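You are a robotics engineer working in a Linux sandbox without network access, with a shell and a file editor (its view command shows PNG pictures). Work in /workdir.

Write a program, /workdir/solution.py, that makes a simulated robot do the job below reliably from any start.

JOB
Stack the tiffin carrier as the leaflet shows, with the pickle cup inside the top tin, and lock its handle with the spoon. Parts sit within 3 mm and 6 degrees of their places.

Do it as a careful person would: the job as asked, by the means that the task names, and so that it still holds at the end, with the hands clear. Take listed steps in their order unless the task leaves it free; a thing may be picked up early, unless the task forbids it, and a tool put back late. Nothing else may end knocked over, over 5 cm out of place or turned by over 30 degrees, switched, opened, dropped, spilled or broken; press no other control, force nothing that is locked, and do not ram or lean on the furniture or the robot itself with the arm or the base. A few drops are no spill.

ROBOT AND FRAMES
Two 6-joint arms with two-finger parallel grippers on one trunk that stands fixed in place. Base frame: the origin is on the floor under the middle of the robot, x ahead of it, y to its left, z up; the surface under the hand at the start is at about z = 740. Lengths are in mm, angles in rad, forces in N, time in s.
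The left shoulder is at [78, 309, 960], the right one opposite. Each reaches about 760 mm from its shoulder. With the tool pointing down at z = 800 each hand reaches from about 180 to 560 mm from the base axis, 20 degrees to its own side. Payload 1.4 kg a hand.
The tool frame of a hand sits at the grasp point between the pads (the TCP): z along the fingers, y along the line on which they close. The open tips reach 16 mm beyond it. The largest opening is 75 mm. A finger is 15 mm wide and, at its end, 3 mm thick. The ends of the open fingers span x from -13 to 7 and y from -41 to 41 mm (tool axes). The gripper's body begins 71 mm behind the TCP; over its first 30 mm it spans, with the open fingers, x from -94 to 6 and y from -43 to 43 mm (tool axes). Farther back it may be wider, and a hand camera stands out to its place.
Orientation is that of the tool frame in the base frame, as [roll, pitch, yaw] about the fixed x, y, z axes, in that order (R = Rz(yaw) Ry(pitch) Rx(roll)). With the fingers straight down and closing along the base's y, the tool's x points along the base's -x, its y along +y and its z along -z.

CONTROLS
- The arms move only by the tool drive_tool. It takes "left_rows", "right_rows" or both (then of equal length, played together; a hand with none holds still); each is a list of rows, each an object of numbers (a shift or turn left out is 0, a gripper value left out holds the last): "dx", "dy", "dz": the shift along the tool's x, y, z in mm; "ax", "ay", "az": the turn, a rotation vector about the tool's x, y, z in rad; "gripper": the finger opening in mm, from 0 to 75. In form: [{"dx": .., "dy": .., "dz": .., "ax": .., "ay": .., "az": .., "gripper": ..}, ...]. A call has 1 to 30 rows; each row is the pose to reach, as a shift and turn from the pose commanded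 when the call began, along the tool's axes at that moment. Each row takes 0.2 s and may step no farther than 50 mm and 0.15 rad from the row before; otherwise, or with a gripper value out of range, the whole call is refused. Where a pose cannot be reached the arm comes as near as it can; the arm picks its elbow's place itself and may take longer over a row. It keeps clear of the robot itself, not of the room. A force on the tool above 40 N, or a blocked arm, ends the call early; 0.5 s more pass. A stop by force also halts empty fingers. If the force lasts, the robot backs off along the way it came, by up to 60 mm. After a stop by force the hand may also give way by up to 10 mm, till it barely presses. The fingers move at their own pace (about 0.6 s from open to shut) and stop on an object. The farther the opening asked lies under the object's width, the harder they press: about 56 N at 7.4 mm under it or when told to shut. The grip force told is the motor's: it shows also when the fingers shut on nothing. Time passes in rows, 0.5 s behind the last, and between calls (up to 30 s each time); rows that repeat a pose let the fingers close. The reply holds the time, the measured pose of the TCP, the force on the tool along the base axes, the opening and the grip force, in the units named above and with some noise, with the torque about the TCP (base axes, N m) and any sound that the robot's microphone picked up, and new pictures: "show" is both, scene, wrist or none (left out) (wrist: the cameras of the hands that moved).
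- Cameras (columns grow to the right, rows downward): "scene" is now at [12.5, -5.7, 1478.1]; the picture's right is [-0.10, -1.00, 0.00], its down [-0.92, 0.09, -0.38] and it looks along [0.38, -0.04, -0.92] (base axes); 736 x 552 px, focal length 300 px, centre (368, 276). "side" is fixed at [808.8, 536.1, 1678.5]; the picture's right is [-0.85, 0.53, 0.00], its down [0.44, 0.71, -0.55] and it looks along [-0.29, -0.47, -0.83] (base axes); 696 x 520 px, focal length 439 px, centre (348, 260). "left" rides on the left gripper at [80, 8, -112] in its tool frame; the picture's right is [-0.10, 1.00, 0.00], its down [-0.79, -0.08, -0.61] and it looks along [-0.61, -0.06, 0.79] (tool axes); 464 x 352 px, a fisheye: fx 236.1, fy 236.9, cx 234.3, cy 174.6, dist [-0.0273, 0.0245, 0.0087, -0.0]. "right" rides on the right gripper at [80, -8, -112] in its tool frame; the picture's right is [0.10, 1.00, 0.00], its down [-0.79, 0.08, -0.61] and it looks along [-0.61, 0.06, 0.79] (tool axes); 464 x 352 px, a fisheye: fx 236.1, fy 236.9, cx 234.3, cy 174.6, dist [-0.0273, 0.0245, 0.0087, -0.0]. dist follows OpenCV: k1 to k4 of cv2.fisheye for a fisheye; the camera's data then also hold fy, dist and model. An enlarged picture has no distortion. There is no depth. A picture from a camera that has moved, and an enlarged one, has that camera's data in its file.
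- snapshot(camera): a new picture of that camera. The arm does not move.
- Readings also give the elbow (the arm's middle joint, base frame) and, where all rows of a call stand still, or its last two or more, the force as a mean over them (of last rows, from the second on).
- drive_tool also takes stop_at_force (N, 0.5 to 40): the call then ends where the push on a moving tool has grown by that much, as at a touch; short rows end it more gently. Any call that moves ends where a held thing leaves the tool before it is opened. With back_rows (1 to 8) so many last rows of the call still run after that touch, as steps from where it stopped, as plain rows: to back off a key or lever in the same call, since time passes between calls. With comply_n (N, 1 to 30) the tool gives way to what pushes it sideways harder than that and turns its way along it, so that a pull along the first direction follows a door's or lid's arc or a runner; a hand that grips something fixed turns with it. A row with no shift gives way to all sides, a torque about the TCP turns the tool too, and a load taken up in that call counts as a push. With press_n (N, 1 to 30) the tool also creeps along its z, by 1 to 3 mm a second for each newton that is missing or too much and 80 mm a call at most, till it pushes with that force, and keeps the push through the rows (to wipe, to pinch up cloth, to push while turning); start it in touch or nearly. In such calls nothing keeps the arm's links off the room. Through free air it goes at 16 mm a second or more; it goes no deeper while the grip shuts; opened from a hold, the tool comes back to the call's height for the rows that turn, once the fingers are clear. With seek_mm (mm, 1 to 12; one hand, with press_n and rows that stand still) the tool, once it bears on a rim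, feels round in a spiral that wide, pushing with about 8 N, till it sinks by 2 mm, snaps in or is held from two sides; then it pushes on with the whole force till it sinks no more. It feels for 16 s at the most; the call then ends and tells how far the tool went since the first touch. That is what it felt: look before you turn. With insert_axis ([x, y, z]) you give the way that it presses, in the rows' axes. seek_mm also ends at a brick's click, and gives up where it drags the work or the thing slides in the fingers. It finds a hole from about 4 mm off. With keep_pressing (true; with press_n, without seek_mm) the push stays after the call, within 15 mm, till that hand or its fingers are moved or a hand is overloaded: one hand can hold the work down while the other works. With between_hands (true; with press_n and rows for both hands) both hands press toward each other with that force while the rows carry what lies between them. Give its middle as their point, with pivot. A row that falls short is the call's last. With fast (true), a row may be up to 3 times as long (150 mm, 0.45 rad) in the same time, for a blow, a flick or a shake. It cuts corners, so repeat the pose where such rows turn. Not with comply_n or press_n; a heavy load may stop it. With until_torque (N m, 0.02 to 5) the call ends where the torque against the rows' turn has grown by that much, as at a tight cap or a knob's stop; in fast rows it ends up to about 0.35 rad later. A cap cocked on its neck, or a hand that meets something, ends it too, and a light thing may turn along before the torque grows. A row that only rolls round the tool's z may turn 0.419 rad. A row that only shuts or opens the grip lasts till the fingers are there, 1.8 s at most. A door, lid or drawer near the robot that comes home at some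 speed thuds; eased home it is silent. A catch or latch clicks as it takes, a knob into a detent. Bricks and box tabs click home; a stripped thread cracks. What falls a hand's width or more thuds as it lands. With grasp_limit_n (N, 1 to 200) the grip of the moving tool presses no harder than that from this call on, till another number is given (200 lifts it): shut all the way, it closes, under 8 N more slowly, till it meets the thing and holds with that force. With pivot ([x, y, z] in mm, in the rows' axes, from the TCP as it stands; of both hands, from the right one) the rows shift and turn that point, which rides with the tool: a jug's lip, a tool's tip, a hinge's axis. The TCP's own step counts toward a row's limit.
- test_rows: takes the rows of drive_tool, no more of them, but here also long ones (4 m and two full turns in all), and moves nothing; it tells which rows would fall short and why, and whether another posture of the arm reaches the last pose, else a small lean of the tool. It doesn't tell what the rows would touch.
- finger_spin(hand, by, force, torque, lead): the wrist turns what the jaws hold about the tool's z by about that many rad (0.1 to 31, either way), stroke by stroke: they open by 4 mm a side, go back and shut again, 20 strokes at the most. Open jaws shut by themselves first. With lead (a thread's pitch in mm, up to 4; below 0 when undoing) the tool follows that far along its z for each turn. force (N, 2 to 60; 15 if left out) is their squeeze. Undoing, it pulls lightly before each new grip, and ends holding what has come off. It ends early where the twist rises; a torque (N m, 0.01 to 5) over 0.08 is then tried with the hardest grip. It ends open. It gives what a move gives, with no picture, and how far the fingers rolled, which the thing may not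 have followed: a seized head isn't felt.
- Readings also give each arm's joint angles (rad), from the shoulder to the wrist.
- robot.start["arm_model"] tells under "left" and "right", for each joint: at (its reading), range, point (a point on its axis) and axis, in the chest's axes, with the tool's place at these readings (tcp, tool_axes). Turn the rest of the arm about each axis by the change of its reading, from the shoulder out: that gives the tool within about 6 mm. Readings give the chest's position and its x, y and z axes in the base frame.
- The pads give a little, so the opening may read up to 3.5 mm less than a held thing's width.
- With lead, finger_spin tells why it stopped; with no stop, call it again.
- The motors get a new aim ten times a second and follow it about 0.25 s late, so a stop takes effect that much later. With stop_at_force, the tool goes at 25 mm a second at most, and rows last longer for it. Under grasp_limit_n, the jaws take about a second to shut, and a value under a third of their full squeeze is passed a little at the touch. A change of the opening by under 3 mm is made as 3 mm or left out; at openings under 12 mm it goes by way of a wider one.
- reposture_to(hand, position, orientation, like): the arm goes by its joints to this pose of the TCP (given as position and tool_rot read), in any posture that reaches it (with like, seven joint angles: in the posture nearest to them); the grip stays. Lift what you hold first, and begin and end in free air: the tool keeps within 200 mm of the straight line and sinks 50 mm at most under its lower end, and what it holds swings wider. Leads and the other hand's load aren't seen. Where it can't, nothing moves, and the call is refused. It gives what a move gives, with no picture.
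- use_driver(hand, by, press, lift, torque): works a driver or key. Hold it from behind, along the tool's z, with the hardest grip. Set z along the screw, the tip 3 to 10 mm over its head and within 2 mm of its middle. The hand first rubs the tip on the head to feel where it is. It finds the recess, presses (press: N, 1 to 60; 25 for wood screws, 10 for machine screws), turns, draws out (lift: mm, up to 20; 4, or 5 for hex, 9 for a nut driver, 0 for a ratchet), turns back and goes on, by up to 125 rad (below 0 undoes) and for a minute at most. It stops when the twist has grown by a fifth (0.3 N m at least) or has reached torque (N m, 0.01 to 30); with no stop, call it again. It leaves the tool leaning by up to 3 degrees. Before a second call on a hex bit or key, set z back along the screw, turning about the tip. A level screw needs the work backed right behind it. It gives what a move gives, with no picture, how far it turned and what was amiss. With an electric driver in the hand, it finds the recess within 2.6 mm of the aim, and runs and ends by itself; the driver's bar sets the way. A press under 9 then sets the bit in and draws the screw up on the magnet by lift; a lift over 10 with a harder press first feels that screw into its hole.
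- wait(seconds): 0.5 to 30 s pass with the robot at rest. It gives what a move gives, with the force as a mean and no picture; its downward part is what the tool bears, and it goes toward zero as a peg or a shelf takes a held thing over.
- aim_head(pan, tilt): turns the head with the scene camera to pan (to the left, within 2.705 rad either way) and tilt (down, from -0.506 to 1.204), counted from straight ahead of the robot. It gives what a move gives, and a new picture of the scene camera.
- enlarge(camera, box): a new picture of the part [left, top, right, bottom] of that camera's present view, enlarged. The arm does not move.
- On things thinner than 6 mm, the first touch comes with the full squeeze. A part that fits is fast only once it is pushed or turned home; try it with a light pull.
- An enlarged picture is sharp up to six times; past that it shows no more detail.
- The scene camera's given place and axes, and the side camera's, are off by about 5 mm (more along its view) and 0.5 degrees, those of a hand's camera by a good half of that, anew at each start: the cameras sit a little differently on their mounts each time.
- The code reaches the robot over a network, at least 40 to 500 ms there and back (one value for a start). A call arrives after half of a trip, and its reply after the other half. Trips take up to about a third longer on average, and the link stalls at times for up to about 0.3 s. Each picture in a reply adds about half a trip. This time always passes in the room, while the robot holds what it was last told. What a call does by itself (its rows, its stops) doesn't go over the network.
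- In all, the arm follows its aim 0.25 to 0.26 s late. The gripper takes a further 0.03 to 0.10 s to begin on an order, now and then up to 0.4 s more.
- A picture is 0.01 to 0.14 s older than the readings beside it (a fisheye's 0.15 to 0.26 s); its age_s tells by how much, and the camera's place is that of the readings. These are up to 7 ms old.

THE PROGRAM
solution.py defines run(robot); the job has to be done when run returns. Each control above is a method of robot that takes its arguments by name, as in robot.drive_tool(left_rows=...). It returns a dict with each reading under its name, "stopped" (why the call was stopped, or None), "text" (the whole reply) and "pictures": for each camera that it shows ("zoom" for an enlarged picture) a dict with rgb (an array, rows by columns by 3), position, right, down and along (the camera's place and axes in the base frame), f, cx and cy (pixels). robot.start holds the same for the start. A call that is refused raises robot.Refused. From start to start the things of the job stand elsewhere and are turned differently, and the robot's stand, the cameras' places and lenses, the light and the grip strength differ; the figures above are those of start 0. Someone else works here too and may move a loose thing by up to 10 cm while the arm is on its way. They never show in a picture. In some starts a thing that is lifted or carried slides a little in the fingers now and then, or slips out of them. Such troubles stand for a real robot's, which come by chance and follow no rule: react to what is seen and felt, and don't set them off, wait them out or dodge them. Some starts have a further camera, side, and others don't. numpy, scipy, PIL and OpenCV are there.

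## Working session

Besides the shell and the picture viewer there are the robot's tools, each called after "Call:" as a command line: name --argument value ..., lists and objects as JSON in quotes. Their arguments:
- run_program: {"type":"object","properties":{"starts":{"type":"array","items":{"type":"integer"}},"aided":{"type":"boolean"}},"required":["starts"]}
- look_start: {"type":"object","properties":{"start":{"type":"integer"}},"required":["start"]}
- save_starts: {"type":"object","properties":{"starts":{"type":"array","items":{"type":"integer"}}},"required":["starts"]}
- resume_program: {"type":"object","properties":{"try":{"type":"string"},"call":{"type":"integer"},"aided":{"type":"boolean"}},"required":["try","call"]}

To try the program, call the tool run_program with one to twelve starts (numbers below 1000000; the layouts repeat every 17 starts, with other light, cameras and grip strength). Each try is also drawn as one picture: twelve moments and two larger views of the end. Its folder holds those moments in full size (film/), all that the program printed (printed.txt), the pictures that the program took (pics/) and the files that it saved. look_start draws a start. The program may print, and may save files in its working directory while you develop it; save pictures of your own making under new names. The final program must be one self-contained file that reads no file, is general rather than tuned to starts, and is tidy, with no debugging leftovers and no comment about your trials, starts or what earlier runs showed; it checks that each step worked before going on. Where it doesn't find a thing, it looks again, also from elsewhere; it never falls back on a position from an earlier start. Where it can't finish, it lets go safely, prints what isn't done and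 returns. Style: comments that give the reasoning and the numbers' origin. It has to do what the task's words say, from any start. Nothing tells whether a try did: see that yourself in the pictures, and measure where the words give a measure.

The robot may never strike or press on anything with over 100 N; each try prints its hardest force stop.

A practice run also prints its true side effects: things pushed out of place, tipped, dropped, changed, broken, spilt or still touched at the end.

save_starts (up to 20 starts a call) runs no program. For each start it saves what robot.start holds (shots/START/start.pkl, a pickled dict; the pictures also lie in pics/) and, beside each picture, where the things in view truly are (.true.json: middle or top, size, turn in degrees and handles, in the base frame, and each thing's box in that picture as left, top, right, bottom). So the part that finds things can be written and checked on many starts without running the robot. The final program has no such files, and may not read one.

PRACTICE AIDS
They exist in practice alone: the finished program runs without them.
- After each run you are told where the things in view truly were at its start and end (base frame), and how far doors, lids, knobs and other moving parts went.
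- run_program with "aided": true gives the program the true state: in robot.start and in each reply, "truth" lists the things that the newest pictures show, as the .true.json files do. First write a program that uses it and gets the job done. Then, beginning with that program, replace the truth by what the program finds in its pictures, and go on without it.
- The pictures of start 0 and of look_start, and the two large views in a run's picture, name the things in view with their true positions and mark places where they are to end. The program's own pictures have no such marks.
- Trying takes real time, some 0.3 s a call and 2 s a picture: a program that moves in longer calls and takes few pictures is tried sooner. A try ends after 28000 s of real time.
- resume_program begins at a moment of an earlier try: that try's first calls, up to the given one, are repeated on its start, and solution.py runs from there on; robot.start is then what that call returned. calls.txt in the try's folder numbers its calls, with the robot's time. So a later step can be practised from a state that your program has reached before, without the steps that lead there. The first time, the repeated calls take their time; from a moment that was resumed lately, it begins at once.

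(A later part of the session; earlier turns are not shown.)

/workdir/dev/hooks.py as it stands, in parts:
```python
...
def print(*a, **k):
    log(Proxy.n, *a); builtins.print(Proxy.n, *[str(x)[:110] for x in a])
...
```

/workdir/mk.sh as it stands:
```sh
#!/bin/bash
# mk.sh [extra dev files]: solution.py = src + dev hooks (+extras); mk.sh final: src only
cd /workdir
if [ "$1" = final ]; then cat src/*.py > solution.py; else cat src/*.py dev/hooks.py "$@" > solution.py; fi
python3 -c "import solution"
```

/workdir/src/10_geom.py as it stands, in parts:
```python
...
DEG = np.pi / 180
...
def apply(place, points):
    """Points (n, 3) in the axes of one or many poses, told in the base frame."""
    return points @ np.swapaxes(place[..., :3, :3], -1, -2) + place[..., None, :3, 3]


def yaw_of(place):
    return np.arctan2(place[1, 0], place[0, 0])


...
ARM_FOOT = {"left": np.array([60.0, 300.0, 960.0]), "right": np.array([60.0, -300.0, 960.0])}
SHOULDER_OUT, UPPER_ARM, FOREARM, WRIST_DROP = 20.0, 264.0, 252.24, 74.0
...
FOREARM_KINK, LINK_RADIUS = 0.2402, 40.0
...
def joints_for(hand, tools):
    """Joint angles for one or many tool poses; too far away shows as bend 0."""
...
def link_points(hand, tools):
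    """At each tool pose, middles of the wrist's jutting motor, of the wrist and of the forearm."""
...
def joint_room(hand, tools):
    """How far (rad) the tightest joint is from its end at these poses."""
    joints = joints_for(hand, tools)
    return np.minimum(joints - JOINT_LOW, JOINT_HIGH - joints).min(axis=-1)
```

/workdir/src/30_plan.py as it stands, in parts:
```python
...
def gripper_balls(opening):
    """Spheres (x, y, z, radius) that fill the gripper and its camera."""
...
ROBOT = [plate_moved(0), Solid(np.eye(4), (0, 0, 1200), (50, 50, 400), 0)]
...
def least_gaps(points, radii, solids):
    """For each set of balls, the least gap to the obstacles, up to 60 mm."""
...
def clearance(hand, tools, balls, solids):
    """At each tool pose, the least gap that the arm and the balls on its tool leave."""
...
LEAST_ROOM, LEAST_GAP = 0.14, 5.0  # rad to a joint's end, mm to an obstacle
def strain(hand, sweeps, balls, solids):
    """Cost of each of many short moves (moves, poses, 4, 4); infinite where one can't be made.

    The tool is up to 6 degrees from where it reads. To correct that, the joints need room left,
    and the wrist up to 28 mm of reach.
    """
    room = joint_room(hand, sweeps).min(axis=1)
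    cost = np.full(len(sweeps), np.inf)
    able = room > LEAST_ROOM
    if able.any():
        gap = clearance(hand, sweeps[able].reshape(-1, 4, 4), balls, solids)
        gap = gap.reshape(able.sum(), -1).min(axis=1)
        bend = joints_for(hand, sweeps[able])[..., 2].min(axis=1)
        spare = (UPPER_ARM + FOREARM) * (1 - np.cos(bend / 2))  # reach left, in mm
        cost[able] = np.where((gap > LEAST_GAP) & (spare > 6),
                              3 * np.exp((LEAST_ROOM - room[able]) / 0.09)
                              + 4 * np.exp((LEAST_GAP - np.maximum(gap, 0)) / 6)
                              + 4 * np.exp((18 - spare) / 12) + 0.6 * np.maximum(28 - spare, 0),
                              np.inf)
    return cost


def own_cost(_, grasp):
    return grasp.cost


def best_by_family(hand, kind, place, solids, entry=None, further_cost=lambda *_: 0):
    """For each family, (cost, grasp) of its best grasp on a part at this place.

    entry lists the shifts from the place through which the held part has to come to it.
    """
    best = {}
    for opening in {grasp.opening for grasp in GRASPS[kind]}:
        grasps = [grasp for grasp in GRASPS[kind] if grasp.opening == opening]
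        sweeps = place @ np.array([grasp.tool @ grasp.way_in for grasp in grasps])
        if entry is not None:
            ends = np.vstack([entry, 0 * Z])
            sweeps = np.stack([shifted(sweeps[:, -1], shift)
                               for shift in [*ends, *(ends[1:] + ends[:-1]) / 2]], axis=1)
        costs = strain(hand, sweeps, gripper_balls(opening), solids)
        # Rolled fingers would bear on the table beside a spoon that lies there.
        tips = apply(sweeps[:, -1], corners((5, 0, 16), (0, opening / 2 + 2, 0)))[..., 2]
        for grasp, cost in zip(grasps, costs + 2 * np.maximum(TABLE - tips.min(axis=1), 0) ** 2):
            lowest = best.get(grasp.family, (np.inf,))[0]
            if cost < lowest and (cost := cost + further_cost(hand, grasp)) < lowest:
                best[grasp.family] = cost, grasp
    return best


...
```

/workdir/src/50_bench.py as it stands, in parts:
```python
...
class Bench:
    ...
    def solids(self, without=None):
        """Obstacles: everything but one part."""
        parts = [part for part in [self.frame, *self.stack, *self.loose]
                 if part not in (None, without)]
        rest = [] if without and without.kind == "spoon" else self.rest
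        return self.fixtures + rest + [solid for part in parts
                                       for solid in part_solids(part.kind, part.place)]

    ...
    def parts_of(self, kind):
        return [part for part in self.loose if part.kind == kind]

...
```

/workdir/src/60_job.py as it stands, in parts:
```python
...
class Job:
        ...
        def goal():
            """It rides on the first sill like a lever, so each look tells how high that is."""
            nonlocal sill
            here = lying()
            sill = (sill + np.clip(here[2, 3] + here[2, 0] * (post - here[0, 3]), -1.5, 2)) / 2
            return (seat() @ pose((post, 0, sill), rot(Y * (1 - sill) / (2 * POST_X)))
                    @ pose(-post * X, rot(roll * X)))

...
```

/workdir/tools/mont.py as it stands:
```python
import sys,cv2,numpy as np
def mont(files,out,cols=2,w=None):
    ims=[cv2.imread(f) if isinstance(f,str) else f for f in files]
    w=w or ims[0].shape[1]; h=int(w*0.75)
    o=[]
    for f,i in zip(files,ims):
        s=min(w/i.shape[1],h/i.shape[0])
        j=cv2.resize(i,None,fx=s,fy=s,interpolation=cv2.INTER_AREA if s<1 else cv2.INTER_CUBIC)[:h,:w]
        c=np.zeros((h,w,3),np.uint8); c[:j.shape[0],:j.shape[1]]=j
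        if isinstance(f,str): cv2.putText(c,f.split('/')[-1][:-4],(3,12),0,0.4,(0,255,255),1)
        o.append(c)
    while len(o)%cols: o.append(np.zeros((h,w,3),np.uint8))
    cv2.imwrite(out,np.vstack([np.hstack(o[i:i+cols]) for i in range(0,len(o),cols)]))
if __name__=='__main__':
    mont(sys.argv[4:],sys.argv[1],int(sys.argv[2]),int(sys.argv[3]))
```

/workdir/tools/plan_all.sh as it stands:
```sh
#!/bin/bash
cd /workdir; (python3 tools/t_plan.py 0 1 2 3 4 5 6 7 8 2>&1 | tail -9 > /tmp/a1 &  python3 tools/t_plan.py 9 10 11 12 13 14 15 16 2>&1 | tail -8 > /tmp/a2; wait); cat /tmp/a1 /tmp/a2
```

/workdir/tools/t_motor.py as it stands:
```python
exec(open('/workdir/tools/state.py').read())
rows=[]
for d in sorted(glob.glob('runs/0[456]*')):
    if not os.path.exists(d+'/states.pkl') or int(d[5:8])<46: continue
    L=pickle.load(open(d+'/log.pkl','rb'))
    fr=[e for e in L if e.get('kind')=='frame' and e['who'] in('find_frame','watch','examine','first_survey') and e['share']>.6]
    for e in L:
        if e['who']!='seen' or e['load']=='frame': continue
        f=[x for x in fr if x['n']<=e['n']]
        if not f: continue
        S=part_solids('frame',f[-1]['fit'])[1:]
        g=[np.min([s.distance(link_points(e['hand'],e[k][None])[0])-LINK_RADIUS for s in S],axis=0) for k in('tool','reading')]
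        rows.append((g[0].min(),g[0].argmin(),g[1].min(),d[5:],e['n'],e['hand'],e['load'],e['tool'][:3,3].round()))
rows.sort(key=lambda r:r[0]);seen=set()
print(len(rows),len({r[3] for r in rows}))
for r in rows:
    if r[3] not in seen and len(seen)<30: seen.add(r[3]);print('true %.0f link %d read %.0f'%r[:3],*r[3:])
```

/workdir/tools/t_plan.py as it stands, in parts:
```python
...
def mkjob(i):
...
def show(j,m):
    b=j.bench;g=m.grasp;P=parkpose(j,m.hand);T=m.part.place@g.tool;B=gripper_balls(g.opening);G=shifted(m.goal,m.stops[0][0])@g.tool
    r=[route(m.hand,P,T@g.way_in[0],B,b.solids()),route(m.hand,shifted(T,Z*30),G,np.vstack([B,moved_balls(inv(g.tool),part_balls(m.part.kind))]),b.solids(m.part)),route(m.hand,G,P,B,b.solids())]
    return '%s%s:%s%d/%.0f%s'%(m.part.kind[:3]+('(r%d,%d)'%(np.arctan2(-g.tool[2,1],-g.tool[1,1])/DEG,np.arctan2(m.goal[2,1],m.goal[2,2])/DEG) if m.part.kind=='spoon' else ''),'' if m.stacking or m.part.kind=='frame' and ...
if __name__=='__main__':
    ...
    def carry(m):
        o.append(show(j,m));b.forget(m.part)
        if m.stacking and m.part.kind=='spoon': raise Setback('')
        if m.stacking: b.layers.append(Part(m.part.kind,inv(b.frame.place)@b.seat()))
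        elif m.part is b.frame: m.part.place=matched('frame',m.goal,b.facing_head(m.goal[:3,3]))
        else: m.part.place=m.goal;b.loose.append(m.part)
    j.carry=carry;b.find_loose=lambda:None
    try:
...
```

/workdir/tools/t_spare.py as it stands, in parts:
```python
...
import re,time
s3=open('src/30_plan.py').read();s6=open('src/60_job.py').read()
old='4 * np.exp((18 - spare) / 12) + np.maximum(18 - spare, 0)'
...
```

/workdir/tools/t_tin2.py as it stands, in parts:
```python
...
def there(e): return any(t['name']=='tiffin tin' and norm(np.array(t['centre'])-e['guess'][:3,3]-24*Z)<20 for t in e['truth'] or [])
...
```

```bash
cd /workdir; diff -r src bak/src_run060 && echo same; sed -n 1,140p src/50_bench.py
```

```text
same


# ------------------------------------------------------------------- bench
# The leaflet's steps, each with the height of the seated part's foot over the table.

LAYERS = [("tin", 5.0), ("lid", 35.3), ("tin", 51.4), ("lid", 81.7), ("tin", 97.8),
          ("cup", 102.5), ("lid", 128.1), ("handle", 148.1)]
# The spoon lies on the windows' sills; the leaflet shows its shank centred on the stack.
SPOON_SEAT = pose((20, 0, SILL + SHANK_RADIUS))
PLATE = corners((35, 0, 850), (128, 445, 0))  # hides the table's near edge from the head


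def hanging(pitch):
    """From its seat, the spoon with its bowl sunk till the first window's top holds it."""
    corner = np.array([POST_X - 1.5, 0, SILL + WINDOW]) - SPOON_SEAT[:3, 3]
    return pose(corner, rot(pitch * Y)) @ pose((-corner[0], 0, -SHANK_RADIUS))


def settled(place):
    """The pose of the spoon in the posts, with its roll put right.

    The bowl's underside adds to its outline, so the head reads the roll a little high. The shank
    lies on one of its twelve flats, unless it is level and leans on the windows' sides.
    """
    roll = 0.88 * roll_of(place) - DEG
    off_flat = wrap(roll - 15 * DEG, 30 * DEG)
    if abs(off_flat) < 2.5 * DEG or abs(place[2, 0]) > 5 * DEG:
        roll -= off_flat
    return rolled(place, roll - roll_of(place))


class Part:
    def __init__(self, kind, place):
        self.kind, self.place = kind, place

    @property
    def body(self):
        return apply(self.place, part_body(self.kind))

    @property
    def out_from_plate(self):
        """The shift that it needs in order to rise past the robot's plate."""
        return X * max(PLATE_FRONT + 37 - self.body[:, 0].min(), 0) / 2

    def distance(self, place):
        return norm(self.place[:2, 3] - place[:2, 3])


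class Bench:
    """What is known of the table: where the parts are, and what the arms must keep off."""

    def __init__(self, rig):
        self.rig = rig
        self.frame, self.loose = None, []
        self.layers = []  # the seated parts, in the frame's axes
        self.plan = Plan(rig.overview())
        self.table = self.plan.table_bounds()
        if self.table is None:
            raise Setback("the table isn't in view")
        # Walls may stand just beyond the table's edges.
        _, far, right, left = self.table
        self.fixtures = ROBOT + [block(far + 30, 2000, -2000, 2000, 0, 2000),
                                 block(-500, 2000, -2000, right - 40, 0, 2000),
                                 block(-500, 2000, left + 40, 2000, 0, 2000)]
        self.rest = []  # the spoon's rest, taken to be under the spoon where that is first seen

    @property
    def stack(self):
        return [Part(part.kind, self.frame.place @ part.place) for part in self.layers]

    def solids(self, without=None):
        """Obstacles: everything but one part."""
        parts = [part for part in [self.frame, *self.stack, *self.loose]
                 if part not in (None, without)]
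        rest = [] if without and without.kind == "spoon" else self.rest
        return self.fixtures + rest + [solid for part in parts
                                       for solid in part_solids(part.kind, part.place)]

    def stack_body(self, layers):
        """In the frame's axes, what so many layers hide of it; its posts stand outside them."""
        tops = [z + HEIGHT[kind] for kind, z in LAYERS[:layers] if kind in ("tin", "lid")]
        return [drum(RADIUS["tin"] + 0.5, 8, max(tops))] if tops else []

    def hiders(self, part):
        """In the part's axes, the bodies of the stack that may stand in front of it."""
        if part is self.frame:
            return self.stack_body(len(self.layers))
        if part.kind != "spoon" or part.place[2, 3] < TABLE + 100:
            return []
        bodies = [corners((x, 0, 165), (2, 7.5, 12)) for x in (-POST_X, POST_X)]
        bodies += [corners((0, 0, 190), (10, 33, 5)), corners((0, -28, 172), (10, 5, 19))]  # arch
        return [apply(inv(part.place) @ self.frame.place, body) for body in bodies]

    def tin_round(self, part):
        """The stacked tin in which this lid or cup has its foot, or None."""
        return next((tin for tin in self.stack if tin.kind == "tin" and part.kind in ROUND
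                     and tin.distance(part.place) < 40
                     and 0 < part.place[2, 3] - tin.place[2, 3] < HEIGHT["tin"]), None)

    def model(self, part, close=False):
        """Which edges a part shows depends on what is round it, and on how close the camera is."""
        low = part.place[2, 3] < TABLE + 45
        if part.kind == "spoon" and low and close:
            return "spoon on table"
        if part.kind == "tin" and low and not close and self.frame.distance(part.place) < 30:
            return "tin on frame"
        return part.kind + " in tin" * bool(self.tin_round(part))

    def examine(self, kind, guess, span=22, spread=STANDING, turn=None, riders=(), camera="scene"):
        """A close look at what may be a part."""
        view = self.rig.enlarged(camera, Part(kind, guess).body, span + 14)
        turn = turn or (90 * DEG if kind in ("tin", "frame") else 8 * DEG)
        close, lying = camera != "scene", np.eye(4)
        model = self.model(Part(kind, guess), close)
        search = view, span, spread, turn, riders, [] if close else [PLATE]
        if kind == "spoon":
            beside = np.array(list(itertools.product(range(-35, 26, 12), (-11, 11), [-8])))
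            on_rest = view.shows_wood(apply(guess, beside)).mean() > 0.2  # one side may be hidden
            lying = ON_REST if on_rest else OFF_REST
            fit = Fit(guess)
            for end in (0, np.pi):  # with its bowl on edge, its ends look much alike
                if fit.share < 0.8:
                    place = standing(kind, spun(guess, end), view.eye, lying=lying)
                    fit = likeliest([fit, locate_rolled(model, place, *search)])
            fit.place = rolled(fit.place, roll_of(lying) - roll_of(fit.place))  # as grasps expect
        else:
            fit = locate(model, guess, *search)
        if close:  # a hand's height and tilt are less sure than the table's
            fit.place = standing(kind, fit.place, view.eye, lying=lying)
        if kind in ("tin", "lid"):  # their rims are alike, so the colour inside has to agree
            inside = view.project(apply(fit.place, ring(35, HEIGHT[kind], 0)[:, :3]))
            red, green, _ = np.median(sample(view.rgb, inside), axis=0)
            if (green > 1.45 * red) != (kind == "lid"):  # a lid's is twice as strong
                return Fit(guess)
        return fit

    def first_survey(self):
        """Finds the parts and tall things, and corrects the head camera's pose by them.

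        The frame's posts show its tilt, and the parts' feet its height.
```

```bash
cd /workdir; python3 - <<'E'
s=open('tools/t_plan.py').read()
s=s.replace("    return '%s%s:%s%d/%.0f%s'%(","    lg=[least_gaps(link_points(m.hand,t[None]),LINK_RADIUS,b.solids(m.part))[0] for t in (T,m.goal@g.tool)]\n    return ('[L%.0f]'%min(lg) if min(lg)<28 else '')+'%s%s:%s%d/%.0f%s'%(")
s=s.replace("b.loose.append(m.part)\n    j.carry","b.loose.append(m.part)\n    j.carry")
open('tools/t_plan.py','w').write(s)
E
time tools/plan_all.sh > /tmp/planA.txt; cat /tmp/planA.txt
```

```text
    j=Job.__new__(Job);j.tried=[];j.rig=FR(s['pictures']['scene']);j.arms=j.rig.arms;b=j.bench=Bench(j.rig)
                                                                                               ~~~~~^^^^^^^
  File "src/50_bench.py", line 56, in __init__
    self.plan = Plan(rig.overview())
                     ~~~~~~~~~~~~^^
  File "/workdir/tools/t_plan.py", line 6, in overview
    def overview(s): return View(s.p,s.head)
                            ~~~~^^^^^^^^^^^^
TypeError: View.__init__() missing 1 required positional argument: 'gains'
                                                                                               ~~~~~^^^^^^^
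  File "src/50_bench.py", line 56, in __init__
    self.plan = Plan(rig.overview())
                     ~~~~~~~~~~~~^^
  File "/workdir/tools/t_plan.py", line 6, in overview
    def overview(s): return View(s.p,s.head)
                            ~~~~^^^^^^^^^^^^
TypeError: View.__init__() missing 1 required positional argument: 'gains'
real	0m0.602s
user	0m1.024s
sys	0m0.098s
```

```bash
cd /workdir; sed -i 's/return View(s.p,s.head)/return View(s.p,s.head,white_balance(s.p))/' tools/t_plan.py; sed -n 140,345p src/50_bench.py | grep -n "def \|rest" ; time timeout 550 tools/plan_all.sh > /tmp/planA.txt; cat /tmp/planA.txt
```

```text
16:    def find_loose(self, spread=STANDING):
37:        self.note_rest()
39:    def find_under(self, hand, kind):
48:        self.note_rest()
50:    def behind_stack(self, place):
56:    def note_rest(self):
58:            self.rest = self.rest or [Solid(spoon.place, (-5, 0, -9), (50, 20, 12))]
60:    def past_block(self, spoon, hand):
61:        """How far toward the bowl the hold has to go, if it has slid over a block of the rest.
63:        The rest's end shows as a step from wood to table, as a rule 47 mm along the spoon.
73:    def parts_of(self, kind):
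76:    def forget(self, part):
79:    def find_frame(self, spread=UPRIGHT):
100:    def with_frame(self, place):
105:    def facing_head(self, spot):
109:    def seat(self):
116:    def next_layer(self):
127:    def accept(self, part, tries):
143:    def cup_has_slid(self):
151:    def spoon_seat(self):
154:    def spoon_in_posts(self):
174:    def free_spots(self, part, keep_off):
188:def convincing(kind, fit):
193:def standing(kind, place, eye, floor=TABLE, lying=None):
203:def matched(kind, place, other):
    while len(o)<20: (j.add_layer if len(b.layers)<8 else j.lock)(False)
                     ~~~~~~~~~~~~~~~~~~~~~~~~~~~~~~~~~~~~~~~~~~~~^^^^^^^
  File "src/60_job.py", line 554, in lock
    for spoon in self.search("spoon"))
                 ~~~~~~~~~~~^^^^^^^^^
  File "src/60_job.py", line 506, in search
    arm.travel(pose((255, y, 985), tool_axes(0, -10 * DEG)), bench.solids(), 75)
    ^^^^^^^^^^
AttributeError: 'NoneType' object has no attribute 'travel'
                     ~~~~~~~~~~~~~~~~~~~~~~~~~~~~~~~~~~~~~~~~~~~~^^^^^^^
  File "src/60_job.py", line 554, in lock
    for spoon in self.search("spoon"))
                 ~~~~~~~~~~~^^^^^^^^^
  File "src/60_job.py", line 506, in search
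    arm.travel(pose((255, y, 985), tool_axes(0, -10 * DEG)), bench.solids(), 75)
    ^^^^^^^^^^
AttributeError: 'NoneType' object has no attribute 'travel'
real	0m40.456s
user	0m55.169s
sys	0m0.160s
```

```bash
cd /workdir; python3 - <<'E'
s=open('tools/t_plan.py').read()
s=s.replace("j.carry=carry;b.find_loose=lambda:None","j.carry=carry;b.find_loose=lambda:None;SP=b.parts_of('spoon');j.search=lambda k:SP if k=='spoon' else b.parts_of(k)")
open('tools/t_plan.py','w').write(s)
E
time timeout 570 tools/plan_all.sh > /tmp/planA.txt; cat /tmp/planA.txt
```

```text
0 [410.   0.] han>(342,320):L20/1 fra:L40/3 tin:L50/5 lid:L20/4 tin>(594,194):L30/9 tin:L50/5 lid:R20/4 tin>(360,-418):R50/10 tin:R30/2 cup:L20/3 lid:R30/3 han:L30/8 spo(r-7,7):R20/2  42s
1 [370.   0.] han>(288,-382):R20/1 fra:L30/1 [L25]tin:L40/3 lid:R10/4 tin:L40/3 lid:R20/3 tin:R30/4 cup:L20/3 lid:L20/3 han>(396,-418):R10/9 han:R30/6 [L20]spo(r-45,45):R20/2  32s
2 [370.  10.] tin>(324,-292):R20/0 han>(612,67):L40/8 fra:L20/0 [L25]tin:L40/3 lid:L10/4 tin:L40/3 lid:L20/3 tin:R30/1 cup:L20/3 lid:R20/3 han:L40/9 spo(r-7,7):R20/2  19s
3 [370.   0.] han>(288,-202):R10/1 lid>(396,374):L20/1 fra:L30/1 [L25]tin:R40/3 lid:R10/4 tin:L40/4 lid:L20/3 tin:L30/1 cup:L20/3 lid:L20/3 han:L30/6 spo(r-14,15):R20/2  19s
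4 [350.   0.] han>(288,-436):R0/0 fra:R20/0 [L25]tin:L20/2 lid:L10/4 tin:L40/3 lid:R20/3 tin:R20/1 cup:L20/3 lid:R20/3 han:R20/6 [L22]spo(r-45,45):R30/3  17s
5 [410.   0.] lid>(450,-382):R20/0 han>(396,500):L10/0 fra:L30/1 tin:L50/11 lid:R20/4 tin:L50/7 lid:R20/4 tin>(504,-364):R50/8 tin:R30/2 cup:L20/3 lid:L30/3 han:L30/6 spo(r-7,7):R20/2  22s
6 [370. -30.] han>(288,338):L10/1 fra:R20/0 tin:R40/4 lid:R10/4 tin:L50/4 lid:R20/3 tin:L30/1 cup:R20/3 lid:R30/4 han>(288,410):L0/9 han:L30/6 [L17]spo(r-37,22):R10/6  37s
7 [410.   0.] han>(396,-382):R30/2 fra:L30/1 tin:R50/5 lid:R20/4 tin:L50/8 lid:R20/4 tin:L30/2 cup:L20/3 lid:L30/3 han:R30/6 spo(r-7,7):R20/2  24s
8 [360.   0.] lid>(342,-256):R10/1 fra:L20/1 [L25]tin:L40/4 lid:R10/4 tin:L40/3 lid:R20/3 tin:R30/4 cup:L20/3 lid:L20/3 han:R30/6 spo(r-52,52):R30/3  25s
9 [340. -30.] lid>(378,-256):R10/1 fra:L20/0 tin:L50/4 lid:R10/3 tin:L50/4 lid:L20/4 tin:L40/4 cup:L20/3 lid:R38/4 han:L30/8 spo(r-29,22):R20/3  17s
10 [370.   0.] [L13]han>(504,374):L0/1 fra:L20/0 [L25]tin:L40/4 lid:R10/4 tin:L20/5 lid:R20/3 tin>(450,-454):R30/5 tin:R30/1 cup:L20/3 lid:L20/3 han:L30/6 [L23]spo(r-29,22):R30/3  30s
11 [360.   0.] lid>(306,-328):R10/1 fra:L30/1 [L25]tin:L40/3 lid:R10/4 tin>(540,-75):R30/7 tin:R40/3 lid:R20/3 tin:L30/2 cup:L20/3 lid:L20/3 han:L30/6 spo(r-14,15):R20/2  23s
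12 [350.   0.] fra:L20/0 [L25]tin:L40/3 lid:L10/4 tin:L40/3 lid:R20/3 tin:L40/2 cup:L20/3 lid:R20/3 han:L30/6 spo(r-45,45):R30/3  16s
13 [360. -20.] [L12]han>(486,464):L0/2 fra:R30/1 [L25]tin:R20/2 lid:R10/4 tin:L20/5 lid:R20/3 [L14]tin:L30/3 cup:L20/3 lid:R20/3 han:L30/6 [L14]spo(r-37,22):R10/5  40s
14 [400.   0.] lid>(342,-382):R10/0 han>(468,-472):R30/1 fra:L20/2 tin:L50/6 lid:R20/4 tin:R50/7 lid:R20/4 [L27]tin:L30/3 cup:L20/3 lid:L30/4 han:R30/6 spo(r-7,7):R20/2  22s
15 [390. -20.] han>(342,-346):R20/1 fra:L30/1 [L25]tin:R40/3 lid:R20/4 tin:L50/6 lid:R20/3 tin:L30/2 cup:L20/3 lid:R30/4 han:R30/5 [L15]spo(r-45,45):R10/4  41s
16 [370.   0.] han>(342,428):L10/0 fra:L30/1 [L25]tin:R40/3 lid:R10/4 [L26]tin:L30/4 lid:R20/3 tin:L20/4 cup:L20/3 lid:L20/3 han:L30/6 spo(r-22,22):R20/2  21s
real	3m57.556s
user	7m23.301s
sys	0m0.340s
```

```bash
cd /workdir; python3 - <<'E'
s=open('src/30_plan.py').read()
old=s[s.index('    The tool is up to 6 degrees from where it reads. To correct'):s.index('def own_cost')]
new='''    The tool is up to 6 degrees from where it reads. To correct that, the joints need room left,
    and the wrist up to 28 mm of reach; its motor, 200 mm from the tool, swings by 22 mm.
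    """
    room = joint_room(hand, sweeps).min(axis=1)
    cost = np.full(len(sweeps), np.inf)
    able = room > LEAST_ROOM
    if able.any():
        tools = sweeps[able].reshape(-1, 4, 4)
        gap = clearance(hand, tools, balls, solids).reshape(able.sum(), -1).min(axis=1)
        motor_gap = least_gaps(link_points(hand, tools)[:, :1], LINK_RADIUS, solids)
        motor_gap = motor_gap.reshape(able.sum(), -1).min(axis=1)
        bend = joints_for(hand, sweeps[able])[..., 2].min(axis=1)
        spare = (UPPER_ARM + FOREARM) * (1 - np.cos(bend / 2))  # reach left, in mm
        cost[able] = np.where((gap > LEAST_GAP) & (spare > 6),
                              3 * np.exp((LEAST_ROOM - room[able]) / 0.09)
                              + 4 * np.exp((LEAST_GAP - np.maximum(gap, 0)) / 6)
                              + 0.3 * np.maximum(22 - motor_gap, 0)
                              + 4 * np.exp((18 - spare) / 12) + 0.6 * np.maximum(28 - spare, 0),
                              np.inf)
    return cost


'''
open('src/30_plan.py','w').write(s.replace(old,new))
E
time timeout 570 tools/plan_all.sh > /tmp/planB.txt; diff <(sed 's/ *[0-9]*s$//' /tmp/planA.txt) <(sed 's/ *[0-9]*s$//' /tmp/planB.txt)
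```

```text
7c7
< 6 [370. -30.] han>(288,338):L10/1 fra:R20/0 tin:R40/4 lid:R10/4 tin:L50/4 lid:R20/3 tin:L30/1 cup:R20/3 lid:R30/4 han>(288,410):L0/9 han:L30/6 [L17]spo(r-37,22):R10/6
---
> 6 [430.   0.] han>(288,338):L10/1 fra:L30/1 tin>(468,194):L20/21 tin:L60/18 lid:L20/5 tin:L50/19 lid:R30/5 tin:R30/3 cup:R30/4 lid:R30/4 han>(288,410):L0/10 han:L40/7 spo(r-45,45):R20/2
11c11
< 10 [370.   0.] [L13]han>(504,374):L0/1 fra:L20/0 [L25]tin:L40/4 lid:R10/4 tin:L20/5 lid:R20/3 tin>(450,-454):R30/5 tin:R30/1 cup:L20/3 lid:L20/3 han:L30/6 [L23]spo(r-29,22):R30/3
---
> 10 [380.   0.] han>(504,374):L10/2 fra:L20/0 [L25]tin:L40/5 lid:R20/4 tin:L20/6 lid:R20/3 tin>(450,-454):R30/5 tin:R30/1 cup:L20/3 lid:L20/3 han:L30/6 spo(r-29,22):R30/3
14c14
< 13 [360. -20.] [L12]han>(486,464):L0/2 fra:R30/1 [L25]tin:R20/2 lid:R10/4 tin:L20/5 lid:R20/3 [L14]tin:L30/3 cup:L20/3 lid:R20/3 han:L30/6 [L14]spo(r-37,22):R10/5
---
> 13 [360. -40.] han>(486,464):L30/5 fra:R30/1 [L25]tin:R20/1 lid:R10/4 tin>(450,194):L20/6 tin:R40/3 lid:R20/3 tin:L30/2 cup:L20/3 lid:R20/3 han:L30/6 [L25]spo(r-37,22):R10/5
16,17c16,17
< 15 [390. -20.] han>(342,-346):R20/1 fra:L30/1 [L25]tin:R40/3 lid:R20/4 tin:L50/6 lid:R20/3 tin:L30/2 cup:L20/3 lid:R30/4 han:R30/5 [L15]spo(r-45,45):R10/4
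< 16 [370.   0.] han>(342,428):L10/0 fra:L30/1 [L25]tin:R40/3 lid:R10/4 [L26]tin:L30/4 lid:R20/3 tin:L20/4 cup:L20/3 lid:L20/3 han:L30/6 spo(r-22,22):R20/2
---
> 15 [360. -70.] lid>(324,-310):R10/1 fra:L30/1 [L25]tin:R20/1 lid:R10/3 tin>(396,-364):R50/8 tin:R20/1 lid:R20/3 tin:L30/3 cup:L20/4 lid:R30/4 han:L40/8 [L17]spo(r-45,45):R10/4
> 16 [370.  10.] han>(342,428):L10/0 fra:L30/1 [L25]tin:R40/3 lid:R20/4 [L26]tin:L30/4 lid:L20/3 tin:L50/4 cup:L20/3 lid:R20/4 han:L30/6 spo(r-22,22):R20/2
real	4m58.680s
user	9m27.143s
sys	0m0.322s
```

```bash
cd /workdir; cp bak/src_run060/30_plan.py src/30_plan.py; diff -r src bak/src_run060 && echo reverted
cat > exp/probe282.py <<'E'
import numpy as np
def run(robot):
    s=robot.start
    print({k:s[k] for k in ('left_position','left_tool_rot','left_wrist_force','left_ft_torque')})
    for name in ('side','scene'):
        p=robot.snapshot(camera=name)['pictures'][name]
        R=np.array([p['right'],p['down'],p['along']])
        for point,half in (((380,-20,900),150),((399,-50,917),60)):
            q=R@(np.array(point)-p['position']);c=q[:2]/q[2]*p['f']+[p['cx'],p['cy']];h=half/q[2]*p['f']
            robot.enlarge(camera=name,box=[c[0]-h*1.33,c[1]-h,c[0]+h*1.33,c[1]+h])
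    r=robot.wait(seconds=1);print(r['text'])
E
cp exp/probe282.py solution.py
```

```text
reverted
```

Call:
resume_program --try "062_start282" --call 35

```text
start 282: the program ran to its end; ended at 52 s after 7 calls; force stops 0; side effects: none; picture: runs/063_start282/film.png
truly, at the start (base frame, mm): tiffin frame middle [404.0, 7.0, 829.0], turned -95.0 degrees; tiffin tin middle [520.0, 186.0, 764.0], turned -118.0 degrees; tin lid middle [312.0, 173.0, 750.0], turned -92.0 degrees; tiffin tin middle [586.0, -75.0, 764.0], turned 104.0 degrees; tin lid middle [340.0, -147.0, 750.0], turned -79.0 degrees; tiffin tin middle [366.0, 466.0, 764.0], turned -42.0 degrees; tin lid middle [364.0, -316.0, 750.0], turned 48.0 degrees; pickle cup middle [316.0, 278.0, 752.0], turned -176.0 degrees; carrying handle middle [285.0, 20.0, 763.0], turned -90.0 degrees; locking spoon middle [194.0, -52.0, 761.0], turned -75.0 degrees; spoon rest middle [193.0, -47.0, 752.0], turned -75.0 degrees
truly, at the end (base frame, mm): tiffin frame middle [404.0, 7.0, 829.0], turned -95.0 degrees; tiffin tin middle [520.0, 186.0, 764.0], turned -118.0 degrees; tin lid middle [312.0, 173.0, 750.0], turned -92.0 degrees; tiffin tin middle [586.0, -75.0, 764.0], turned 104.0 degrees; tin lid middle [340.0, -147.0, 750.0], turned -79.0 degrees; tiffin tin middle [366.0, 466.0, 764.0], turned -42.0 degrees; tin lid middle [364.0, -316.0, 750.0], turned 48.0 degrees; pickle cup middle [316.0, 278.0, 752.0], turned -176.0 degrees; carrying handle middle [285.0, 20.0, 763.0], turned -90.0 degrees; locking spoon middle [194.0, -52.0, 761.0], turned -75.0 degrees; spoon rest middle [193.0, -47.0, 752.0], turned -75.0 degrees
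{'left_position': [284.0, 16.1, 788.9], 'left_tool_rot': [-3.128, -0.087, -3.077], 'left_wrist_force': [-0.2, 0.4, -1.1], 'left_ft_torque': [-0.02, 0.01, 0.0]}
time: 51.7
left_position: [284.0, 16.2, 788.9]
left_tool_rot: [-3.128, -0.087, -3.077]
left_wrist_force: [-0.4, -0.1, 0.7]
left_mean force: [-0.06, -0.18, -0.09]
left_ft_torque: [-0.03, 0.0, 0.03]
left_opening: 38.0
left_grasp_force: 0.2
left_joint angles: [0.778, 0.693, 0.0, 1.7, 0.796, 1.496, 0.841]
left_elbow: [194.0, 168.0, 1163.1]
right_position: [147.8, -479.4, 989.8]
right_tool_rot: [-3.136, 0.0, 2.023]
right_wrist_force: [0.0, 0.1, -0.3]
right_mean force: [0.0, -0.17, -0.2]
right_ft_torque: [-0.02, 0.02, -0.01]
right_opening: 74.9
right_grasp_force: 0.0
right_joint angles: [-1.114, -0.108, 0.0, 1.888, 1.361, 1.576, 0.005]
right_elbow: [56.1, -293.0, 1221.8]
chest position: [-0.0, -0.1, 960.2]
chest axes: [[1.0, 0.0, 0.0], [0.0, 1.0, 0.0], [0.0, 0.0, 1.0]]
head pan, tilt: [0.138, 1.065]
stops so far: 1
```

```bash
cd /workdir; cp bak/final_061.py solution.py; md5sum solution.py; ls runs | tail -2; ls runs/$(ls runs | tail -1)/pics | tail -20
```

```text
c8a9e8b0d5886710505ddc828d031a68  solution.py
062_start290
063_start282
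043_side.json
043_side.png
044_zoom.json
044_zoom.png
045_zoom.json
045_zoom.png
046_scene.json
046_scene.png
047_zoom.json
047_zoom.png
048_zoom.json
048_zoom.png
```

```bash
cd /workdir; python3 -c "
import sys;sys.path.insert(0,'tools')
from mont import mont;import cv2,numpy as np
mont([np.clip(cv2.imread('runs/063_start282/pics/%03d_zoom.png'%n)*1.3,0,255).astype('uint8') for n in (44,45,47,48)],'view/a.png',2,700)"
```

```text
(no output)
```

View /workdir/view/a.png

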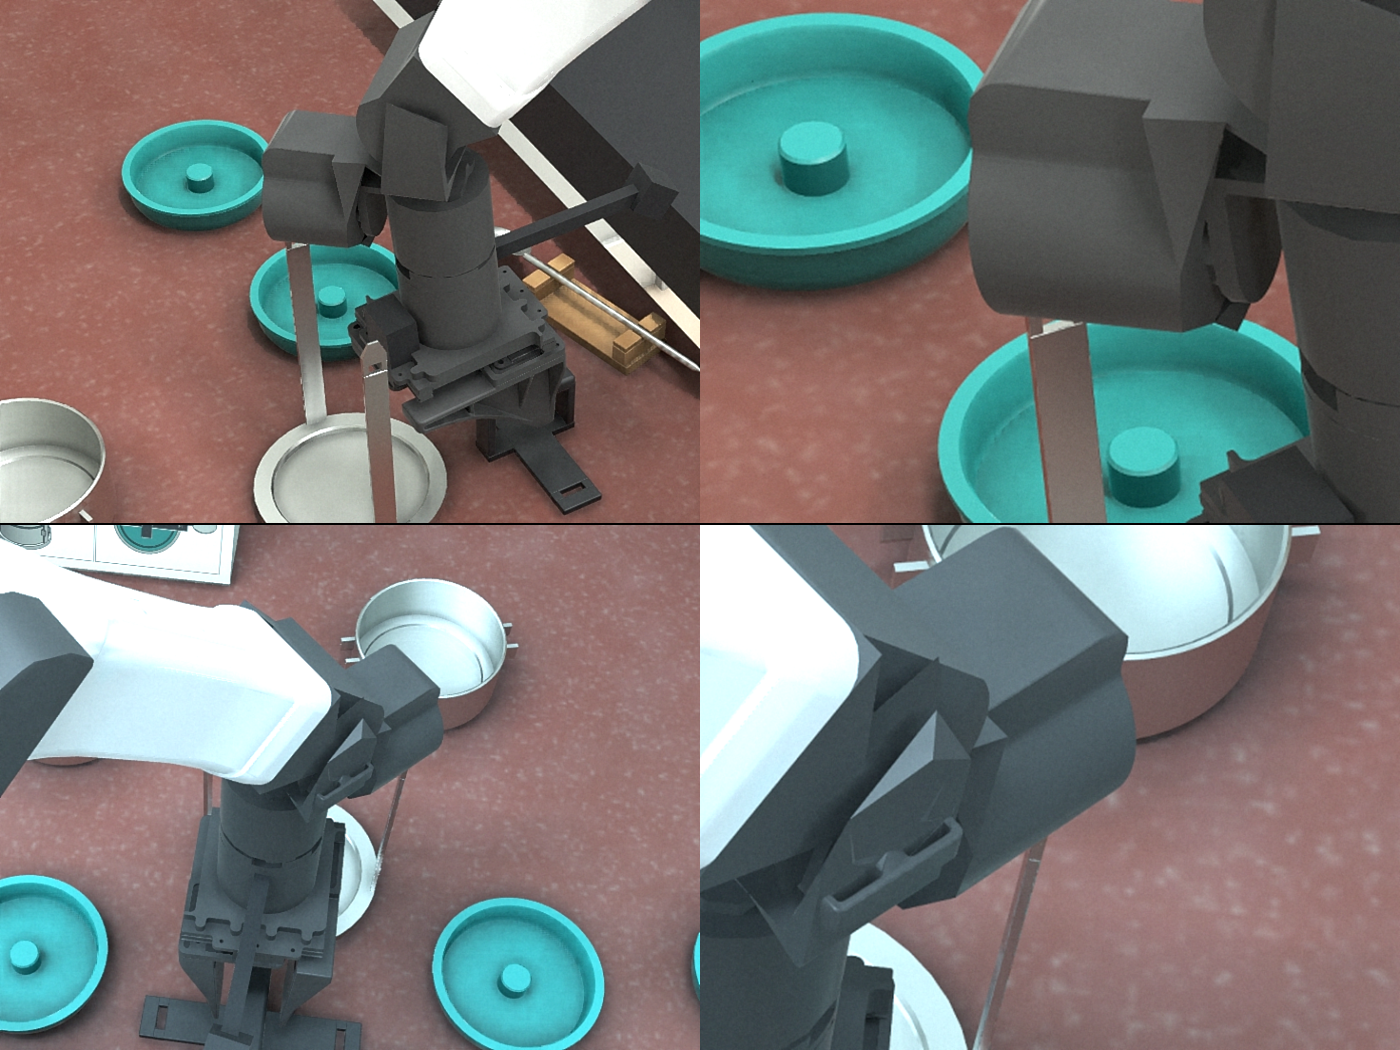

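```bash
cd /workdir; python3 - <<'E'
s=open('src/30_plan.py').read()
old='''        costs = strain(hand, sweeps, gripper_balls(opening), solids)
        # Rolled'''
new='''        costs = strain(hand, sweeps, gripper_balls(opening), solids)
        # The wrist's motor isn't watched, and 6 degrees at the tool are 22 mm there. The spoon,
        # between the robot's plate and the stack, has to make do with less.
        if kind != "spoon":
            motors = link_points(hand, sweeps[:, -1])[:, :1]
            costs += 0.3 * np.maximum(22 - least_gaps(motors, LINK_RADIUS, solids), 0)
        # Rolled'''
assert old in s
open('src/30_plan.py','w').write(s.replace(old,new))
E
time timeout 570 tools/plan_all.sh > /tmp/planC.txt; diff <(sed 's/ *[0-9]*s$//' /tmp/planA.txt) <(sed 's/ *[0-9]*s$//' /tmp/planC.txt); grep -o "[0-9]*s$" /tmp/planA.txt | tr '\n' ' '; echo; grep -o "[0-9]*s$" /tmp/planC.txt | tr '\n' ' '
```

```text
11c11
< 10 [370.   0.] [L13]han>(504,374):L0/1 fra:L20/0 [L25]tin:L40/4 lid:R10/4 tin:L20/5 lid:R20/3 tin>(450,-454):R30/5 tin:R30/1 cup:L20/3 lid:L20/3 han:L30/6 [L23]spo(r-29,22):R30/3
---
> 10 [370.   0.] han>(504,374):L10/2 fra:L20/0 [L25]tin:L40/4 lid:R10/4 tin:L20/5 lid:R20/3 tin>(450,-454):R30/5 tin:R30/1 cup:L20/3 lid:L20/3 han:L30/6 [L23]spo(r-29,22):R30/3
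14c14
< 13 [360. -20.] [L12]han>(486,464):L0/2 fra:R30/1 [L25]tin:R20/2 lid:R10/4 tin:L20/5 lid:R20/3 [L14]tin:L30/3 cup:L20/3 lid:R20/3 han:L30/6 [L14]spo(r-37,22):R10/5
---
> 13 [360. -20.] han>(486,464):L30/5 fra:R30/1 [L25]tin:R20/2 lid:R10/4 tin:L20/5 lid:R20/3 [L14]tin:L30/6 cup:L20/3 lid:R20/3 han:L30/6 [L14]spo(r-37,22):R10/5
42s 32s 19s 19s 17s 22s 37s 24s 25s 17s 30s 23s 16s 40s 22s 41s 21s 
45s 34s 21s 20s 18s 23s 39s 25s 27s 17s 33s 25s 17s 41s 23s 44s 23s 
real	4m12.601s
user	7m49.728s
sys	0m0.351s
```

```bash
cd /workdir; cat > tools/t_13.py <<'E'
import sys;sys.argv=sys.argv[:1]
exec(open('/workdir/tools/t_plan.py').read().split("if __name__")[0])
for i in (10,13):
    j=mkjob(i);b=j.bench;h=b.parts_of('handle')[0];S=b.solids(h)
    print(i,'handle',h.place[:3,3],yaw_of(h.place)/DEG,'frame',b.frame.place[:3,3],yaw_of(b.frame.place)/DEG,[ (p.kind,p.place[:2,3]) for p in b.loose if p.kind=='tin'])
    for hand in ARM_FOOT:
        for fam,(c,g) in best_by_family(hand,'handle',h.place,S).items():
            T=h.place@g.tool;sw=T@g.way_in;B=gripper_balls(g.opening);P=apply(sw,B[:,:3])
            print('  ',hand,fam[0],round(g.lean/DEG),'cost %.1f'%c,'room %.2f'%joint_room(hand,sw).min(),'plate %.0f'%least_gaps(P,B[:,3],ROBOT).min(),'gripper %.0f'%least_gaps(P,B[:,3],S[len(ROBOT):]).min(),'motor %.0f'%least_gaps(link_points(hand,sw)[:,:1],LINK_RADIUS,S).min())
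E
python3 tools/t_13.py; grep -h "TAKE" runs/0[56]*_start{166,183,200,217,234,251}/log.txt 2>/dev/null | grep -E "handle|tin" | cut -c1-140 | head -40
```

```text
10 handle [285.  20. 740.] -89.99999999999999 frame [404.   7. 740.] -95.0 [('tin', array([520., 186.])), ('tin', array([586., -75.])), ('tin', array([366., 466.]))]
   left along 0 cost 0.1 room 0.62 plate 60 gripper 30 motor 43
   left along 10 cost 0.1 room 0.81 plate 60 gripper 31 motor 48
   left along 20 cost 0.1 room 0.96 plate 60 gripper 31 motor 60
   left along 30 cost 0.1 room 0.81 plate 60 gripper 31 motor 60
   left along 40 cost 0.1 room 0.67 plate 60 gripper 31 motor 55
   left across 0 cost 4.0 room 0.63 plate 34 gripper 28 motor 13
   left across 10 cost 1.4 room 0.78 plate 11 gripper 42 motor 41
   right along 0 cost 0.1 room 0.54 plate 60 gripper 30 motor 60
   right along 10 cost 0.1 room 0.76 plate 60 gripper 30 motor 59
   right along 20 cost 0.1 room 0.97 plate 60 gripper 31 motor 60
   right along 30 cost 0.1 room 0.94 plate 60 gripper 31 motor 60
   right along 40 cost 0.1 room 0.78 plate 60 gripper 31 motor 55
   right across 0 cost 3.0 room 0.56 plate 34 gripper 28 motor 15
   right across 10 cost 1.4 room 0.71 plate 11 gripper 42 motor 48
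13 handle [312. -90. 740.] 106.99999999999999 frame [461.  11. 740.] -72.0 [('tin', array([453., 188.])), ('tin', array([ 451., -160.])), ('tin', array([281., 419.]))]
   left along 0 cost 10.4 room 0.23 plate 60 gripper 38 motor 60
   left along 10 cost 0.1 room 0.60 plate 60 gripper 51 motor 60
   left along 20 cost 0.0 room 0.91 plate 60 gripper 59 motor 60
   left along 30 cost 0.0 room 1.21 plate 60 gripper 60 motor 60
   left along 40 cost 0.0 room 0.96 plate 60 gripper 53 motor 60
   left across 0 cost 0.6 room 0.29 plate 53 gripper 47 motor 60
   left across 10 cost 0.3 room 0.46 plate 29 gripper 60 motor 60
   right along 0 cost 0.0 room 0.70 plate 60 gripper 60 motor 60
   right along 10 cost 0.0 room 0.78 plate 60 gripper 60 motor 60
   right along 20 cost 0.0 room 0.81 plate 60 gripper 59 motor 60
   right along 30 cost 0.0 room 0.70 plate 60 gripper 54 motor 60
   right along 40 cost 0.0 room 0.57 plate 60 gripper 46 motor 60
   right across 0 cost 0.0 room 0.67 plate 54 gripper 47 motor 44
   right across 10 cost 0.1 room 0.88 plate 29 gripper 60 motor 60
TAKE 61 t=109 tin left [276.1 418.2 740. ] -> [350.7  70.5 745. ] lean 20 cost 2.6 [ 1.7 -1. ]
TAKE 136 t=264 tin left [ 446.3 -161.7  740. ] -> [351.   70.5 791.4] lean 40 cost 4.3 [ 1.2 -1. ]
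TAKE 235 t=459 tin left [448.1 186.7 740. ] -> [351.7  70.4 837.7] lean 30 cost 4.4 [ 2.3 -1. ]
TAKE 345 t=671 handle left [307.3 -91.7 740. ] -> [351.9  70.7 888.2] lean 20 cost 6.7 along
TAKE 38 t=7 handle right [313.9 -89.7 740. ] -> [ 378. -418.  740.] lean 0 cost 0.1 across
TAKE 105 t=150 tin right [ 453.1 -158.9  740. ] -> [369.3 -19.7 745. ] lean 20 cost 2.6 [1.4 1. ]
TAKE 193 t=304 tin left [280.2 419.6 740. ] -> [369.9 -19.4 791.4] lean 20 cost 5.9 [ 2.1 -1. ]
TAKE 284 t=471 tin left [453.3 189.  740. ] -> [368.2 -18.5 837.8] lean 30 cost 4.1 [ 2.3 -1. ]
TAKE 410 t=680 handle right [ 378. -418.  740.] -> [368.4 -18.4 888.1] lean 20 cost 5.5 along
TAKE 85 t=115 tin left [276.9 417.  740. ] -> [350.1  70.2 745. ] lean 20 cost 2.5 [ 1.7 -1. ]
TAKE 182 t=282 tin left [ 447.1 -162.7  740. ] -> [352.   70.5 791.3] lean 40 cost 4.4 [ 1.2 -1. ]
TAKE 286 t=464 tin left [449.1 185.4 740. ] -> [352.4  70.6 837.6] lean 30 cost 4.7 [ 2.3 -1. ]
TAKE 428 t=705 handle right [308.1 -92.7 740. ] -> [352.6  70.6 888.1] lean 30 cost 6.7 along
TAKE 24 t=9 handle right [312.1 -94.4 740. ] -> [ 378. -436.  740.] lean 0 cost 0.1 across
TAKE 87 t=146 tin right [ 450.9 -164.2  740. ] -> [359.9 -31.  745. ] lean 20 cost 1.7 [1.4 1. ]
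TAKE 165 t=295 tin left [280.7 415.  740. ] -> [360.  -30.9 791.5] lean 20 cost 6.1 [ 2.1 -1. ]
TAKE 243 t=448 tin left [452.8 183.7 740. ] -> [360.3 -30.9 837.9] lean 30 cost 4.0 [ 2.3 -1. ]
TAKE 347 t=640 handle right [ 378. -436.  740.] -> [360.5 -30.7 888.3] lean 20 cost 5.4 along
TAKE 28 t=8 handle right [308.4 -85.8 740. ] -> [ 378. -418.  740.] lean 0 cost 0.1 across
TAKE 88 t=143 tin right [ 447.2 -155.8  740. ] -> [409.4  -0.7 745. ] lean 50 cost 7.9 [1.7 1. ]
TAKE 176 t=330 tin left [449.3 192.  740. ] -> [450. 194. 740.] lean 20 cost 8.6 [ 1.2 -1. ]
TAKE 209 t=398 tin right [450. 194. 740.] -> [410.8   0.1 791.3] lean 50 cost 5.3 [1.7 1. ]
TAKE 294 t=572 tin left [277.8 423.5 740. ] -> [411.7  -0.2 837.7] lean 30 cost 2.6 [ 2.1 -1. ]
TAKE 433 t=835 handle right [ 378. -418.  740.] -> [412.   -0.2 888. ] lean 30 cost 6.0 along
```

```bash
cd /workdir; ./mk.sh final; cp solution.py bak/final_064.py; rm -rf bak/src_run064; cp -r src bak/src_run064; diff bak/final_061.py solution.py; awk 'length>100' solution.py | wc -l; md5sum solution.py
```

```text
1098a1099,1103
>         # The wrist's motor isn't watched, and 6 degrees at the tool are 22 mm there. The spoon,
>         # between the robot's plate and the stack, has to make do with less.
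>         if kind != "spoon":
>             motors = link_points(hand, sweeps[:, -1])[:, :1]
>             costs += 0.3 * np.maximum(22 - least_gaps(motors, LINK_RADIUS, solids), 0)
0
d32d96a63655986d4fb24f34e642eae2  solution.py
```

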